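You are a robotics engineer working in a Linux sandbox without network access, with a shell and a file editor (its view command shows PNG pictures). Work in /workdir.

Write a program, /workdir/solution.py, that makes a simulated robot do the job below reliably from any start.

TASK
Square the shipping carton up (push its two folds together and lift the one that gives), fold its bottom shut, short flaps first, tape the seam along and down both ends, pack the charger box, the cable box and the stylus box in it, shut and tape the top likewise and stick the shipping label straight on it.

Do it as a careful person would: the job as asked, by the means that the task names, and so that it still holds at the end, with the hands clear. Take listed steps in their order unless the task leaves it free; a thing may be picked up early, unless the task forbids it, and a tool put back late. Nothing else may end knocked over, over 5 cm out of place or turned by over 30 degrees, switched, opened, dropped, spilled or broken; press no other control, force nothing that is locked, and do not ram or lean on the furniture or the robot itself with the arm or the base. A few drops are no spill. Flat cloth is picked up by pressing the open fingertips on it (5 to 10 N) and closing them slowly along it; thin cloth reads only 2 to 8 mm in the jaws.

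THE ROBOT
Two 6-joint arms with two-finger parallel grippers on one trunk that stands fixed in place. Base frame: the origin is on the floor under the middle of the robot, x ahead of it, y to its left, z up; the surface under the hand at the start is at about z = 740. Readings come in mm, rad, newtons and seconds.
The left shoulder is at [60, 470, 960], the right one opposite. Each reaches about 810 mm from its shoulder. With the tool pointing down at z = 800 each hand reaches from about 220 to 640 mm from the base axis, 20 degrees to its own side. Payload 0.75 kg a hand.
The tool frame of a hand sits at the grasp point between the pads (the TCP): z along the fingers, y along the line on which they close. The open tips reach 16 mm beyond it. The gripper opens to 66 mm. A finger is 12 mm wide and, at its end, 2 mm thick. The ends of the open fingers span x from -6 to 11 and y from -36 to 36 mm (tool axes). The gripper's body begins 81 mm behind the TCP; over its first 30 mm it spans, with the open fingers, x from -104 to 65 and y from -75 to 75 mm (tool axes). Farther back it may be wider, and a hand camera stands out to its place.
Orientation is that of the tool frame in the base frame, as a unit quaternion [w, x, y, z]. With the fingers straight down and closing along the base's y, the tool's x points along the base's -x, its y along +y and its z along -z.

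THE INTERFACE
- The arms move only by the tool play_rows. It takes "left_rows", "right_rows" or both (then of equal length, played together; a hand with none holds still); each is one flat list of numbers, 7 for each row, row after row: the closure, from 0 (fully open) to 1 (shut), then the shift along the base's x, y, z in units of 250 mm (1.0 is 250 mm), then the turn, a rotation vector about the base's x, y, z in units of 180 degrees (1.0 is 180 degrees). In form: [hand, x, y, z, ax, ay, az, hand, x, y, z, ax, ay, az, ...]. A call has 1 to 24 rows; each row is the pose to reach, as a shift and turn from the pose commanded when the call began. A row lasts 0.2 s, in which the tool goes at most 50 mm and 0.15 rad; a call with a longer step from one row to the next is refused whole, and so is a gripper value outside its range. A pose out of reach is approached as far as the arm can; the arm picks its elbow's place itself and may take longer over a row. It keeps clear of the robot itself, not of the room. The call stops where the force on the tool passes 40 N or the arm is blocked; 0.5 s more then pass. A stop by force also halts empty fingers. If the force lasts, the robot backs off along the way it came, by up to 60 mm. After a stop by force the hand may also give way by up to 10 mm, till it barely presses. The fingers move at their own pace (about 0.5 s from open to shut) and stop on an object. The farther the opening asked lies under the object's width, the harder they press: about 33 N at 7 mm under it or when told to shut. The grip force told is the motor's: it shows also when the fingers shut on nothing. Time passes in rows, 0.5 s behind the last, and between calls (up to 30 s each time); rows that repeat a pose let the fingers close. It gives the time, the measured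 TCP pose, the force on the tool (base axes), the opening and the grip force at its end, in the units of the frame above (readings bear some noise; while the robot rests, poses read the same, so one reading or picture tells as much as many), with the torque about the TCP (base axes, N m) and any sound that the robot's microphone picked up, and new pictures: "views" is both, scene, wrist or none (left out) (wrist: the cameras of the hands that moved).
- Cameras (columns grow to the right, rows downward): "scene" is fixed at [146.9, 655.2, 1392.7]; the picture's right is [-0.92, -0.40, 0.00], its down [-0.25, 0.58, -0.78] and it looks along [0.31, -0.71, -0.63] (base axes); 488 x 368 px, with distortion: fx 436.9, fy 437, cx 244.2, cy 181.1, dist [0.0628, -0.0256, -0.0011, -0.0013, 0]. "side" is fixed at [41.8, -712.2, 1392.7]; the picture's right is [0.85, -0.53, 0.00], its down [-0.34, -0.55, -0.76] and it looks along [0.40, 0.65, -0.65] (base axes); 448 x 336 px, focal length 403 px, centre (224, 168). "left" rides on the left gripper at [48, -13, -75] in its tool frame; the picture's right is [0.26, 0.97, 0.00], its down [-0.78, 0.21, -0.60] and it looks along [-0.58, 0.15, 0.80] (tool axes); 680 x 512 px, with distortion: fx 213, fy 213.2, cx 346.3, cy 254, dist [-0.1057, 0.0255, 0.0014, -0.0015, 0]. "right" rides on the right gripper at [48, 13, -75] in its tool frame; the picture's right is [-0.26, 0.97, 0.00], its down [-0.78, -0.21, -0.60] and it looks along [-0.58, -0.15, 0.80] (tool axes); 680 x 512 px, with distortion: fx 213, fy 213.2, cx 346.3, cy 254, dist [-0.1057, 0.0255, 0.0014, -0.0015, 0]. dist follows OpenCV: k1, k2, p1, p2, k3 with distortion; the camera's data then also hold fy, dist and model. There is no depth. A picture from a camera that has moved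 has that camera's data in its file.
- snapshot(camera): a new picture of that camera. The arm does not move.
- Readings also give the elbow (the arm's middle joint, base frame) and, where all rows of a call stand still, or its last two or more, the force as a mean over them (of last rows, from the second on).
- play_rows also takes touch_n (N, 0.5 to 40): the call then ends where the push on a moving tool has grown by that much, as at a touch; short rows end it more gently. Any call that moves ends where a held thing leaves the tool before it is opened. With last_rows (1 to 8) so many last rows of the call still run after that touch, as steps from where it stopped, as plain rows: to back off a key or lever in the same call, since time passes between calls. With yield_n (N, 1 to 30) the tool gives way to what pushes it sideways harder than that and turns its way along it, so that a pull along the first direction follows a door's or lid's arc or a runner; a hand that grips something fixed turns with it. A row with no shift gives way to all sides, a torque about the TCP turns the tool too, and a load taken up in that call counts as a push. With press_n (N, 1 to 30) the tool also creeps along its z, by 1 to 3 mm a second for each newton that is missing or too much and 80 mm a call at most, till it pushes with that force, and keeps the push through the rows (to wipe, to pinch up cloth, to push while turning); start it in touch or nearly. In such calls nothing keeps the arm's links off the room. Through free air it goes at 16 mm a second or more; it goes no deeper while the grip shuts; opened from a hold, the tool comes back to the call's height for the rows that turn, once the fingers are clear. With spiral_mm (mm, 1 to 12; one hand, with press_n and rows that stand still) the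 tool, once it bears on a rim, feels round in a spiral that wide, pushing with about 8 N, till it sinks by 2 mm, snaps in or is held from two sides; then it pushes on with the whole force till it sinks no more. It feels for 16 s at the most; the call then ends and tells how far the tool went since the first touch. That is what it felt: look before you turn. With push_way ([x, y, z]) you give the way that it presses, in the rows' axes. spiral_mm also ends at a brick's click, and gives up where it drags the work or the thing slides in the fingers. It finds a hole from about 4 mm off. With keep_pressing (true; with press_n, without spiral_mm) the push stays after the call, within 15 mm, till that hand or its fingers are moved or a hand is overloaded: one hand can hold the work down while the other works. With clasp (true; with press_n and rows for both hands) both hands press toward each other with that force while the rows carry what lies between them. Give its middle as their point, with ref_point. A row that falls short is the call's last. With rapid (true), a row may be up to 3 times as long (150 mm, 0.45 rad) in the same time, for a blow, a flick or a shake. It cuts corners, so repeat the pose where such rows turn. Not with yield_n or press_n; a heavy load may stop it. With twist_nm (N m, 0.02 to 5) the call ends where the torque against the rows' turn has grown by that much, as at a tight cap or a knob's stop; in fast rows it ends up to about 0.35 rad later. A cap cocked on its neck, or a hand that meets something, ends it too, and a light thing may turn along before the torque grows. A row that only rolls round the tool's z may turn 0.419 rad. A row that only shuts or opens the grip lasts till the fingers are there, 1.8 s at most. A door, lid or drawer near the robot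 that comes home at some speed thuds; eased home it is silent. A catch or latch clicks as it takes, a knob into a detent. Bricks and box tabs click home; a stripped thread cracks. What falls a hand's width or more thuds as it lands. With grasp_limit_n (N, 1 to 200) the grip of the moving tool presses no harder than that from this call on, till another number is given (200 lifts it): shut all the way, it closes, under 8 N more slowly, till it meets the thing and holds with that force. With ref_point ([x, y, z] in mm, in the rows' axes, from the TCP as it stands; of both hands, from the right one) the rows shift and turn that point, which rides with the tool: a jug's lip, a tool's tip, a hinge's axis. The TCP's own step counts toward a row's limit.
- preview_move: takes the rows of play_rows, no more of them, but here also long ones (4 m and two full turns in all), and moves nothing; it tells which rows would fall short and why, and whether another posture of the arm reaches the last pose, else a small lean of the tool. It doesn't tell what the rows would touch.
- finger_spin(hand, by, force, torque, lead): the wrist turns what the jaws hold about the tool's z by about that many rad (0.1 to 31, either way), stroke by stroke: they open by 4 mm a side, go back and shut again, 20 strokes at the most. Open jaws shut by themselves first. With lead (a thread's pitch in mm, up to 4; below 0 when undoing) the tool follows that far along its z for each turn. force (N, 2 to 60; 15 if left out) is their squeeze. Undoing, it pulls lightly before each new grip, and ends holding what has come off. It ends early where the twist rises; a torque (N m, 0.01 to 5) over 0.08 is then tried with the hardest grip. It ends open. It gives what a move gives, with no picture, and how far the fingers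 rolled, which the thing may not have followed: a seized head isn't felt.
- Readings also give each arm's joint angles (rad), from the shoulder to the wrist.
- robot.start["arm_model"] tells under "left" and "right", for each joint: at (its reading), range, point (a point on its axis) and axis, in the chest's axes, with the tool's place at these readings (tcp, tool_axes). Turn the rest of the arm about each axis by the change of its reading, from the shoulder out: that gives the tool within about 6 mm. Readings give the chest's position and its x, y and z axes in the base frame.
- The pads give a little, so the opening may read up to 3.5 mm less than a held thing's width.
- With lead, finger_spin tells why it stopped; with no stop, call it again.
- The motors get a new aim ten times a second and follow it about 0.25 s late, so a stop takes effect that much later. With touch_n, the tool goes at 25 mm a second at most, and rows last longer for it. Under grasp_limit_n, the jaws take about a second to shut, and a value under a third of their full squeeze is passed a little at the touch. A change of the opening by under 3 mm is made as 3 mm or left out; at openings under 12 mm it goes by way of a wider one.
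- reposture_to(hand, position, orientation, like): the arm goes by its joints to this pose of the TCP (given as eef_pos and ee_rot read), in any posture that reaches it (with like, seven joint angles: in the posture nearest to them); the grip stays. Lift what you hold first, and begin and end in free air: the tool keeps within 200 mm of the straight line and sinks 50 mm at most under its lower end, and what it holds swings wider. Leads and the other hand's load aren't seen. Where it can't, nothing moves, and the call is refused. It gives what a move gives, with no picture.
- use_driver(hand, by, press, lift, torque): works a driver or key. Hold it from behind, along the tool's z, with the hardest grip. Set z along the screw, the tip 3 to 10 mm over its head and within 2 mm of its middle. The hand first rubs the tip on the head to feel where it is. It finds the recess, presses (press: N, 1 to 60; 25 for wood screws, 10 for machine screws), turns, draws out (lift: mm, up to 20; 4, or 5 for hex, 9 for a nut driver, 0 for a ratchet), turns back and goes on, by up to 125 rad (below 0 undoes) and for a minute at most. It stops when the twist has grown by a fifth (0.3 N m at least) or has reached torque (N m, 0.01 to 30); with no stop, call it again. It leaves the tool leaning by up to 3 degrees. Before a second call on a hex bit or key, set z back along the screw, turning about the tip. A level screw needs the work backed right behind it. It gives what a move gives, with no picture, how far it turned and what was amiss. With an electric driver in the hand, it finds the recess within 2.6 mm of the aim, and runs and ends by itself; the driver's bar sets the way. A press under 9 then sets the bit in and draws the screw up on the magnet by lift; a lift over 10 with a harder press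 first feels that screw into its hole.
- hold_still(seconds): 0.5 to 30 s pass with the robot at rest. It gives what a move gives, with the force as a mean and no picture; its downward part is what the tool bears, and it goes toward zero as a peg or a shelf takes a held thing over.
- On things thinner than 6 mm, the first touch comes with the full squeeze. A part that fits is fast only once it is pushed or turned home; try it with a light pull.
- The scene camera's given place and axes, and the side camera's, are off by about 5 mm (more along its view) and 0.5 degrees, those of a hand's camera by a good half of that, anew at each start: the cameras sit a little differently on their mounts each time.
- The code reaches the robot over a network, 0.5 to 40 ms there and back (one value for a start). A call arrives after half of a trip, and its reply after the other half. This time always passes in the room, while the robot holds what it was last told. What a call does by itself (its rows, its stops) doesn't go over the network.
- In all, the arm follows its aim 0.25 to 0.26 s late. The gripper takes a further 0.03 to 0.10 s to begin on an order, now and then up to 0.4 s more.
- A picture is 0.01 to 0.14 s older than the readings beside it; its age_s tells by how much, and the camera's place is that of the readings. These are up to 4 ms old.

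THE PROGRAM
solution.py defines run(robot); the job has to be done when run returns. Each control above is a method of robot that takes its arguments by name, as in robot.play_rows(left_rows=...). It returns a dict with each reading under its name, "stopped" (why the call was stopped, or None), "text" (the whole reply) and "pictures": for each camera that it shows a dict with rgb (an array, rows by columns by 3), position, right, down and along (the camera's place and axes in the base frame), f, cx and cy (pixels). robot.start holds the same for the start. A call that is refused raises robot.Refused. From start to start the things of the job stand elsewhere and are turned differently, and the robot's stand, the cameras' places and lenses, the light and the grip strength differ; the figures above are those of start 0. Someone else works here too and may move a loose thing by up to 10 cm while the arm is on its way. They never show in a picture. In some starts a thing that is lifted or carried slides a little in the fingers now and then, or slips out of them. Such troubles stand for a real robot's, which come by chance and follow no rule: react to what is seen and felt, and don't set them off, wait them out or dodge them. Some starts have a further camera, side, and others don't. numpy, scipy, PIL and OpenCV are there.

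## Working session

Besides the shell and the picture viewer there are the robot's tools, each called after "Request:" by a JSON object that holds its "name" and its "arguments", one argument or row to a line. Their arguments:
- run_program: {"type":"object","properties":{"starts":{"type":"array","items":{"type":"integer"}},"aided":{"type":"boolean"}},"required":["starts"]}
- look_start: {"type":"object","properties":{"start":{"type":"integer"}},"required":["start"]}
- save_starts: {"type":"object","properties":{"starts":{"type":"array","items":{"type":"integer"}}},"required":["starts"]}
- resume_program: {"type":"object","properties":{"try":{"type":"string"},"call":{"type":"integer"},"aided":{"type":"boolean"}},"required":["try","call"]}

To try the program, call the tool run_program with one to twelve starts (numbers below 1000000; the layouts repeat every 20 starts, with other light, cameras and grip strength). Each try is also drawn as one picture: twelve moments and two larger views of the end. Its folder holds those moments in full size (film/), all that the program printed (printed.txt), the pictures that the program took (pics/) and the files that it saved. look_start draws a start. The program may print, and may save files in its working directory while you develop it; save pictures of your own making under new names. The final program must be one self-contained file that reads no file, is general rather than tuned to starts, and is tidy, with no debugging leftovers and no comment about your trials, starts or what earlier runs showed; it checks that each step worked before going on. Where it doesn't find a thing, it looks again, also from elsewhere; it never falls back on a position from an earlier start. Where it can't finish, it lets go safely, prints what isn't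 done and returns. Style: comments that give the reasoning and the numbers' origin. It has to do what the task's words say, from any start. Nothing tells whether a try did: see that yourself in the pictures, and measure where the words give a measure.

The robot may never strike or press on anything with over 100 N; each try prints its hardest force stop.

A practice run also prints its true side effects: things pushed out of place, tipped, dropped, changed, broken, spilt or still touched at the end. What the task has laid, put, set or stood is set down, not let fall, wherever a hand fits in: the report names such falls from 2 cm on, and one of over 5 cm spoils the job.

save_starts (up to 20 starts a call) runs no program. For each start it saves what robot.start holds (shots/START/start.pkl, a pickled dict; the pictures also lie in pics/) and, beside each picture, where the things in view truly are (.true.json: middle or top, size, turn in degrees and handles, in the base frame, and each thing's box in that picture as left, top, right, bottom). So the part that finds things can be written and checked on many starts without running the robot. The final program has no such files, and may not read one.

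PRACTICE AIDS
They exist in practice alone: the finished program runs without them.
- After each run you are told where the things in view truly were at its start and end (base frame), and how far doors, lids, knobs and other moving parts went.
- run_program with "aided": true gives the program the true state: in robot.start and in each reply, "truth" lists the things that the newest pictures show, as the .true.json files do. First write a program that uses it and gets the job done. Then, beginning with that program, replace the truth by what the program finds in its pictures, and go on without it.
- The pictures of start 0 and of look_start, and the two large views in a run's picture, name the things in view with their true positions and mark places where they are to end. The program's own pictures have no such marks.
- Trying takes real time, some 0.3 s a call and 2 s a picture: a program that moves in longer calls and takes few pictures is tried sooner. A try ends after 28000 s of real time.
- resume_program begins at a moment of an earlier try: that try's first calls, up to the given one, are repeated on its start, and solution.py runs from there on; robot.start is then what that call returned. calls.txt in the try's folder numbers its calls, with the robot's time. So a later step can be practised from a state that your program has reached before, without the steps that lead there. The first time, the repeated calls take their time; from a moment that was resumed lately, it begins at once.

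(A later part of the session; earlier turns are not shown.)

Request:
{"name": "run_program", "arguments": {
  "starts": [0,9],
  "aided": true
}}

```text
start 0: the program ran to its end; ended at 675 s after 419 calls; force stops 1, the hardest at 40 N; side effects: ship carton front top is still touched; ship carton right top is still touched; picture: runs/077_start0/film.png
truly, at the start (base frame, mm): shipping carton middle [375.0, -110.0, 742.0], turned -92.0 degrees; charger box middle [419.0, 226.0, 758.0], turned 76.0 degrees; shipping carton inside top [331.0, -108.0, 818.0], turned -92.0 degrees; cable box middle [403.0, 78.0, 752.0], turned -49.0 degrees; stylus box middle [281.0, 178.0, 751.0], turned -80.0 degrees; shipping label middle [585.0, 111.0, 815.0], turned -67.0 degrees; shipping carton left bottom flap middle [292.0, -72.0, 748.0], turned to 0.0 degrees (shut 90.0, open 0.0); shipping carton front bottom flap middle [287.0, -107.0, 742.0], turned to 0.0 degrees (shut 90.0, open 0.0); shipping carton left wall middle [377.0, -75.0, 748.0], turned to 2.0 degrees (shut 90.0, open 0.0); shipping carton back bottom flap middle [281.0, -257.0, 751.0], turned to 0.0 degrees (shut 90.0, open 0.0); shipping carton back wall middle [369.0, -260.0, 751.0], turned to 178.0 degrees (shut 90.0, open 0.0); shipping carton left top flap middle [461.0, -78.0, 748.0], turned to 0.0 degrees (shut 90.0, open 0.0); shipping carton right bottom flap middle [283.0, -292.0, 744.0], turned to -0.0 degrees (shut 90.0, open 0.0); shipping carton front top flap middle [464.0, -114.0, 742.0], turned to 0.0 degrees (shut 90.0, open 0.0); shipping carton right wall middle [368.0, -295.0, 744.0], turned to 2.0 degrees (shut 90.0, open 0.0); shipping carton back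 top flap middle [458.0, -263.0, 751.0], turned to 0.0 degrees (shut 90.0, open 0.0)
truly, at the end (base frame, mm): shipping carton middle [437.0, -216.0, 897.0], turned -95.0 degrees; charger box middle [419.0, 226.0, 758.0], turned 76.0 degrees; cable box middle [319.0, 260.0, 752.0], turned 1.0 degrees; stylus box middle [538.0, 220.0, 751.0], turned -135.0 degrees; shipping label middle [585.0, 111.0, 815.0], turned -67.0 degrees; shipping carton right top flap middle [352.0, -302.0, 819.0], turned to 31.9 degrees (shut 90.0, open 0.0); shipping carton front top flap middle [348.0, -208.0, 896.0], turned to -1.5 degrees (shut 90.0, open 0.0); shipping carton right wall middle [429.0, -328.0, 821.0], turned to 89.3 degrees (shut 90.0, open 0.0); shipping carton right bottom flap middle [479.0, -294.0, 821.0], turned to 90.7 degrees (shut 90.0, open 0.0); shipping carton front bottom flap middle [488.0, -220.0, 860.0], turned to 90.4 degrees (shut 90.0, open 0.0); shipping carton back top flap middle [352.0, -211.0, 742.0], turned to 1.4 degrees (shut 90.0, open 0.0); shipping carton back wall middle [440.0, -218.0, 743.0], turned to 90.7 degrees (shut 90.0, open 0.0); shipping carton back bottom flap middle [490.0, -222.0, 783.0], turned to 90.3 degrees (shut 90.0, open 0.0); shipping carton left top flap middle [363.0, -99.0, 818.0], turned to 0.0 degrees (shut 90.0, open 0.0); shipping carton left bottom flap middle [491.0, -147.0, 821.0], turned to 90.8 degrees (shut 90.0, open 0.0); shipping carton left wall middle [448.0, -105.0, 820.0], turned to 89.3 degrees (shut 90.0, open 0.0)
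truly, parts that move: shipping carton left bottom flap turns from 90 (shut) to 0 (open) degrees: 0 at the start, 0 to 147.1 on the way, 90.8 at the end; shipping carton front bottom flap turns from 90 (shut) to 0 (open) degrees: 0 at the start, -0.2 to 90.4 on the way, 90.4 at the end; shipping carton left wall turns from 90 (shut) to 0 (open) degrees: 2 at the start, 2 to 134.7 on the way, 89.3 at the end; shipping carton back bottom flap turns from 90 (shut) to 0 (open) degrees: 0 at the start, -1.8 to 90.4 on the way, 90.3 at the end; shipping carton back wall turns from 90 (shut) to 0 (open) degrees: 178 at the start, 45.3 to 178 on the way, 90.7 at the end; shipping carton left top flap turns from 90 (shut) to 0 (open) degrees: 0 at the start, 0 to 0 on the way, 0 at the end; shipping carton right bottom flap turns from 90 (shut) to 0 (open) degrees: -0 at the start, -0 to 150.4 on the way, 90.7 at the end; shipping carton front top flap turns from 90 (shut) to 0 (open) degrees: 0 at the start, -1.8 to 1.7 on the way, -1.5 at the end
EXC

start 9: the program ran to its end; ended at 182 s after 75 calls; force stops 0; side effects: none; picture: runs/077_start9/film.png
truly, at the start (base frame, mm): shipping carton middle [344.0, -239.0, 742.0], turned -96.0 degrees; charger box middle [281.0, -62.0, 758.0], turned -86.0 degrees; shipping carton inside top [299.0, -235.0, 818.0], turned -96.0 degrees; cable box middle [536.0, -108.0, 752.0], turned -172.0 degrees; stylus box middle [287.0, 109.0, 751.0], turned 143.0 degrees; shipping label middle [423.0, 35.0, 815.0], turned -84.0 degrees; label feeder middle [449.0, 38.0, 777.0], turned -84.0 degrees; shipping carton back top flap middle [418.0, -397.0, 751.0], turned to 0.0 degrees (shut 90.0, open 0.0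); shipping carton right top flap middle [410.0, -431.0, 744.0], turned to -0.0 degrees (shut 90.0, open 0.0); shipping carton left bottom flap middle [263.0, -196.0, 748.0], turned to 0.0 degrees (shut 90.0, open 0.0); leaflet middle [635.0, -385.0, 873.0], turned -94.0 degrees; shipping carton back wall middle [329.0, -388.0, 751.0], turned to 178.0 degrees (shut 90.0, open 0.0); shipping carton right wall middle [326.0, -423.0, 744.0], turned to 2.0 degrees (shut 90.0, open 0.0); shipping carton left wall middle [347.0, -204.0, 748.0], turned to 2.0 degrees (shut 90.0, open 0.0); shipping carton front bottom flap middle [255.0, -230.0, 742.0], turned to 0.0 degrees (shut 90.0, open 0.0); shipping carton front top flap middle [432.0, -248.0, 742.0], turned to 0.0 degrees (shut 90.0, open 0.0)
truly, at the end (base frame, mm): shipping carton middle [344.0, -239.0, 742.0], turned -96.0 degrees; charger box middle [281.0, -62.0, 758.0], turned -86.0 degrees; shipping carton inside top [299.0, -235.0, 818.0], turned -96.0 degrees; cable box middle [536.0, -108.0, 752.0], turned -172.0 degrees; stylus box middle [287.0, 109.0, 751.0], turned 143.0 degrees; shipping label middle [423.0, 35.0, 815.0], turned -84.0 degrees; shipping carton back wall middle [329.0, -388.0, 751.0], turned to 178.0 degrees (shut 90.0, open 0.0); shipping carton back bottom flap middle [241.0, -379.0, 751.0], turned to 0.0 degrees (shut 90.0, open 0.0); shipping carton right wall middle [326.0, -423.0, 744.0], turned to 2.0 degrees (shut 90.0, open 0.0); shipping carton right bottom flap middle [241.0, -415.0, 744.0], turned to -0.0 degrees (shut 90.0, open 0.0); shipping carton back top flap middle [418.0, -397.0, 751.0], turned to 0.0 degrees (shut 90.0, open 0.0); shipping carton right top flap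 middle [410.0, -431.0, 744.0], turned to -0.0 degrees (shut 90.0, open 0.0); shipping carton front bottom flap middle [255.0, -230.0, 742.0], turned to 0.0 degrees (shut 90.0, open 0.0); shipping carton left wall middle [347.0, -204.0, 748.0], turned to 2.0 degrees (shut 90.0, open 0.0); shipping carton left bottom flap middle [263.0, -196.0, 748.0], turned to 0.0 degrees (shut 90.0, open 0.0); shipping carton front top flap middle [432.0, -248.0, 742.0], turned to 0.0 degrees (shut 90.0, open 0.0)
truly, parts that move: shipping carton back top flap turns from 90 (shut) to 0 (open) degrees: 0 at the start, 0 to 0 on the way, 0 at the end; shipping carton right top flap turns from 90 (shut) to 0 (open) degrees: -0 at the start, -0 to -0 on the way, -0 at the end; shipping carton left bottom flap turns from 90 (shut) to 0 (open) degrees: 0 at the start, 0 to 0 on the way, 0 at the end; shipping carton back wall turns from 90 (shut) to 0 (open) degrees: 178 at the start, 178 to 178 on the way, 178 at the end; shipping carton right wall turns from 90 (shut) to 0 (open) degrees: 2 at the start, 2 to 2 on the way, 2 at the end; shipping carton left wall turns from 90 (shut) to 0 (open) degrees: 2 at the start, 2 to 2 on the way, 2 at the end; shipping carton front bottom flap turns from 90 (shut) to 0 (open) degrees: 0 at the start, 0 to 0 on the way, 0 at the end; shipping carton front top flap turns from 90 (shut) to 0 (open) degrees: 0 at the start, 0 to 0 on the way, 0 at the end
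EXC
```

```bash
cd /workdir; cat runs/077_start0/out.txt | tail -80; echo ------; cat runs/077_start9/out.txt | tail -60; wc -l src/*.py exp/aid.py exp/h.py
```

```text
#219 down l e[-3  4 -5] F[ 5 -2  0] r e[-1 -1  4] F[ -8 -10   4] C [ 385 -208  867] [ 0  0 11] skew -2 [[-1, 141, 0, 55], [2, 0, 0, 0]] mf1
#220 pinched l e[-3  4 -5] F[ 6 -3  1] r e[-1  2  4] F[-4 -6  5] C [ 383 -195  866] [ 0  0 11] skew -2 [[-1, 146, 0, 55], [2, 0, 0, 0]] mf1
#229 sight l e[ 0  1 -2] F[-7  8 -3] r e[-1 -1 -1] F[12 -3  5] C [ 383 -194  866] [ 0  0 11] skew -2 [[-1, 90, 0, 55], [1, 0, 1, 0]] mf1
   approach right 1 of 4 gap 135 [0.4 0.1 1.6 0.  1.5 0.3]
#234 down l e[-3  3 -5] F[ 6 -3  3] r e[1 2 2] F[ 2  3 10] C [ 383 -193  866] [ 0  0 11] skew -2 [[-1, 89, 0, 135], [2, 0, 0, 0]] mf1
#235 pinched l e[-4  3 -5] F[ 4 -2  0] r e[1 0 1] F[3 1 8] C [ 383 -200  866] [ 0  0 12] skew -2 [[-1, 89, 0, 148], [1, 0, 0, 0]] mf1
#244 sight l e[ 0  1 -2] F[-6  8 -3] r e[ 1  1 -2] F[13 -2  2] C [ 383 -201  866] [ 0  0 12] skew -3 [[-1, 89, 0, 94], [1, 0, 1, 0]] mf1
   approach left 0 of 16 gap 133 [ 1.3  0.6  1.1 -0.5  0.6  0.5]
   approach right 1 of 36 gap 170 [ 0.4  0.5  1.1  0.8  1.5 -0. ]
#251 pushed l e[ 1 -4 16] F[ 0 -4 12] r e[4 0 5] F[ 6 -3 10] C [ 371 -206  866] [0 0 9] skew -1 [[90, 90, 90, 91], [1, 0, 2, 0]] mf1
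#259 sight l e[-1  1 -1] F[  9 -10   4] r e[ 1  1 -2] F[12 -3  3] C [ 372 -207  866] [0 0 9] skew -1 [[51, 89, 52, 91], [1, 0, 1, 0]] mf1
   cpu 2 saved at 259
== 5 taping the bottom
   approach right 0 of 1 gap 162 [-0.3  0.4  1.6  0.   1.1 -0.6]
   lean 43 [10.  3.  9.]
#281 sight l e[0 0 0] F[-7  9 -4] r e[ 0  1 -6] F[10  0 -4] C [ 372 -206  866] [0 0 9] skew -1 [[51, 89, 52, 91], [1, 0, 1, 0]] mf1
   approach left 0 of 4 gap 159 [ 1.   0.6  1.   0.4  0.7 -0.6]
#285 (0, 45, 25) roller [-2. -4. 36.] phi 24 lean -1 play -0 e [ 1. -2. -5.] C [ 372. -206.] 9 
#290 ('steer', 0, 30, 25) roller [-1. -4. 19.] phi 23 lean -1 play -1 e [ 2.  1. -7.] C [ 372. -206.] 9 
#295 ('steer', 0, 30, 25) roller [-2. -2. 27.] phi 24 lean -1 play 0 e [  2.   1. -10.] C [ 372. -206.] 9 
#296 (0, -4, 25) roller [ 7.  7. 12.] phi 27 lean 1 play -0 e [ 1. -0. 13.] C [ 372. -206.] 9 rip
#297 (-109, -4, 10) roller [  6. -90.  11.] phi 14 lean 1 play 2 e [-1.  2. 13.] C [ 372. -206.] 9 rip, rip
#302 (-115, -4, 10) roller [   7. -120.    6.] phi 9 lean 2 play 1 e [-1. -1. 10.] C [ 372. -206.] 9 
#304 (-139, 4, 78) roller [  -2. -139.  -17.] phi 75 lean -0 play -0 e [-1.  2. -4.] C [ 372. -206.] 9 
#309 ('steer', -134, -4, 78) roller [  -4. -135.  -22.] phi 74 lean -1 play -1 e [-1.  1. -2.] C [ 372. -207.] 9 
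#314 ('steer', -134, -4, 78) roller [   1. -135.   -8.] phi 78 lean 0 play 0 e [-1.  2. -4.] C [ 372. -207.] 9 
#315 (-112, -1, 78) roller [   5. -125.  -21.] phi 75 lean 1 play -2 e [ 0. -5. -4.] C [ 371. -204.] 9 rip
#316 (-112, -47, 78) roller [   3. -126.  -65.] phi 74 lean 1 play -3 e [ 1. -3. -2.] C [ 371. -203.] 10 rip
#317 (-243, -45, 40) roller [  -3. -257.  -56.] phi 37 lean -0 play -3 e [-0. -0. -7.] C [ 371. -203.] 10 snap
#318 (-223, 60, 20) roller [  -1. -238.   54.] phi 17 lean -0 play -2 e [ 3. -1. -8.] C [ 371. -203.] 10 
#325 sight l e[ 0  0 -3] F[-8  9 -6] r e[ 2 -1 -4] F[ 4 -2 -6] C [ 371 -203  866] [ 0  0 10] skew -1 [[90, 92, 90, 92], [1, 0, 1, 0]] mf1
#327 (153, 35, 0) roller [ -2. 148.  34.] phi -3 lean -0 play -2 e [ 1.  2. -7.] C [ 371. -203.] 9 
#332 ('steer', 145, -48, 0) roller [ -2. 136. -52.] phi -4 lean -1 play -3 e [  1.   3. -12.] C [ 371. -203.] 9 
#337 ('steer', 145, -48, 0) roller [ -3. 142. -48.] phi -1 lean -1 play -2 e [  1.   2. -12.] C [ 371. -203.] 9 
   approach left 0 of 6 gap 28 [ 1.4  0.8  0.9 -1.   1.2  1.4]
#342 (119, -36, 0, 6) roller [ -6. 124. -46.] phi -1 lean -1 play 2 e [ -2.   6. -10.] C [ 371. -203.] 10 rip
#343 (119, 7, 0, 8) roller [ -5. 123.   3.] phi -1 lean -0 play 4 e [-5.  6. -5.] C [ 371. -203.] 10 rip
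#344 (103, 26, 0, 6) roller [ 1. 92. 18.] phi -4 lean -0 play 1 e [  1.   4. -11.] C [ 371. -203.] 10 
#345 (103, -4, 0, 3) roller [ 2. 95. 11.] phi -1 lean 1 play -1 e [ 1. -3. 16.] C [ 371. -203.] 10 rip
#349 sight l e[ 6 -4 33] F[ 1  0 17] r e[ 1 -3 16] F[ 4 14 17] C [ 371 -203  866] [ 0  0 10] skew -1 [[90, 92, 90, 91], [1, 0, 1, 0]] mf1
#351 (-109, -4, 10) roller [ -1. -83.  11.] phi 15 lean -0 play 1 e [-2.  4. 16.] C [ 371. -203.] 10 rip
#356 (-115, -4, 10) roller [   6. -101.   12.] phi 12 lean 2 play 1 e [-2.  3. 14.] C [ 371. -203.] 10 rip
#358 (-139, 4, 78) roller [  -5. -136.  -21.] phi 73 lean -1 play -2 e [-1.  2. -4.] C [ 371. -203.] 10 
#363 ('steer', -134, -4, 78) roller [  -3. -131.  -29.] phi 73 lean -1 play -2 e [-1.  1. -4.] C [ 371. -203.] 10 
#368 ('steer', -134, -4, 78) roller [  -1. -135.   -8.] phi 77 lean -0 play -2 e [-2.  2. -4.] C [ 371. -203.] 10 
#373 ('steer', -134, -4, 78) roller [  -0. -137.   -8.] phi 77 lean -0 play -2 e [-1.  1. -4.] C [ 371. -203.] 10 
#378 ('steer', -134, -4, 78) roller [  -0. -136.   -8.] phi 77 lean -0 play -3 e [-1.  0. -4.] C [ 371. -203.] 10 
#379 (-111, 0, 78) roller [ -17. -127.  -13.] phi 76 lean 5 play -3 e [ 0. -4. -3.] C [ 379. -194.] 14 rip
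#380 (-111, -46, 78) roller [ -19. -126.  -54.] phi 76 lean 6 play -3 e [ 1. -3. -1.] C [ 380. -192.] 15 
#381 (-243, -45, 40) roller [ -41. -250.  -50.] phi 40 lean 2 play -3 e [ 0.  1. -7.] C [ 380. -192.] 15 snap
#382 (-223, 60, 20) roller [ -37. -231.   55.] phi 20 lean 1 play -3 e [ 1. -0. -8.] C [ 380. -192.] 15 
#398 sight l e[ 1 -1 -1] F[-7  8 -4] r e[ 2  0 10] F[11 -2  4] C [ 380 -192  866] [ 0  0 15] skew -1 [[90, 92, 90, 91], [1, 0, 1, 0]] mf1
   cpu 4 saved at 398
== 6 turning it over
   approach left 0 of 6 gap 57 [ 1.4  0.8  0.9 -1.   1.1  1.4]
#406 sight l e[ 3 -5 33] F[ 1 -7 18] r e[-1  0 10] F[-10   2  -5] C [ 380 -192  867] [ 0  0 15] skew -1 [[90, 92, 90, 91], [1, 0, 1, 0]] mf1
   approach right 1 of 3 gap 26 [-0.1  0.5  2.2  1.   1.2 -2.7]
#413 in l e[ 3 -5 33] F[ 1 -7 19] r e[ 2 -5 -3] F[ 12  -5 -13] C [ 380 -192  867] [ 0  0 15] skew -1 [[90, 92, 90, 91], [1, 0, 1, 34]] mf1
#414 pinched l e[ 3 -5 33] F[ 1 -5 18] r e[ 2 -4 -2] F[ 9 -5 -7] C [ 378 -194  867] [ 0  0 14] skew -1 [[90, 92, 90, 91], [1, 0, 1, 33]] mf0
#418 tip l[ 313  370 1115] e[-2  1 -2] F[ 7 -3  1] w0 r[ 347 -309  896] e[ 1 -3  1] F[-11   1   5] w2 C [ 436 -216  897] y-95 t178 wall 89,89 b:90,90,90,90 t:0,32,-1,1
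   approach left 0 of 6 gap -inf None
Traceback (most recent call last):
  File "solution.py", line 1733, in run
    try: main(g,S)
         ~~~~^^^^^
  File "solution.py", line 1790, in main
    t=time.process_time(); print('==',k,STEPS[k][0]); STEPS[k][1](job); print('   cpu %.0f'%(time.process_time()-t),end=' '); checkpoint(job,k+1)
                                                      ~~~~~~~~~~~^^^^^
  File "solution.py", line 1340, in turn_over
    lay_down(job)
    ~~~~~~~~^^^^^
  File "solution.py", line 1333, in lay_down
    pin_down(job, (WIDE / 2 + BOARD, 85, 0)); st('pinned')
    ~~~~~~~~^^^^^^^^^^^^^^^^^^^^^^^^^^^^^^^^
  File "solution.py", line 1295, in pin_down
    rig.move({"left": runs[rig.approach("left", runs, ("carton", "flaps"), -5)][1]}, 60)
                           ~~~~~~~~~~~~^^^^^^^^^^^^^^^^^^^^^^^^^^^^^^^^^^^^^^^
  File "solution.py", line 449, in approach
    raise Failed("the %s hand has no room" % hand)
<run_path>.Failed: the left hand has no room
------
== 0 finding the things
18 [1.1 1.7 1.9 0.6 2.  1.3 1.4 1.6 2.5 1.5 2.6 0.8 1.6 1.4]
   fixed scene [-2.3  0.3 -0.3 -1.1  0.2 -0.4]
   fixed side [-0.1 -7.3 -1.1  0.3  0.1 -0.2]
flat [ 332.3 -316.8] -6.116537920098554 front 145.0 gun [ 330.6 -637. ] 11.0 label [423.  35.] 5.9999999999999964 leaflet [ 635. -385.] -94.0
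   cpu 7 saved at 75
== 1 making room
Traceback (most recent call last):
  File "solution.py", line 1733, in run
    try: main(g,S)
         ~~~~^^^^^
  File "solution.py", line 1790, in main
    t=time.process_time(); print('==',k,STEPS[k][0]); STEPS[k][1](job); print('   cpu %.0f'%(time.process_time()-t),end=' '); checkpoint(job,k+1)
                                                      ~~~~~~~~~~~^^^^^
  File "solution.py", line 1664, in make_room
    place = plan(job)
  File "solution.py", line 1660, in plan
    raise Failed("no room to square the carton")
<run_path>.Failed: no room to square the carton
  168 src/10_geom.py
  325 src/20_motion.py
  145 src/30_view.py
  133 src/40_calibrate.py
   39 src/45_carton.py
  135 src/60_boxes.py
  326 src/70_form.py
  186 src/80_tape.py
   52 src/85_label.py
  109 src/90_run.py
   71 exp/aid.py
   86 exp/h.py
 1775 total
```

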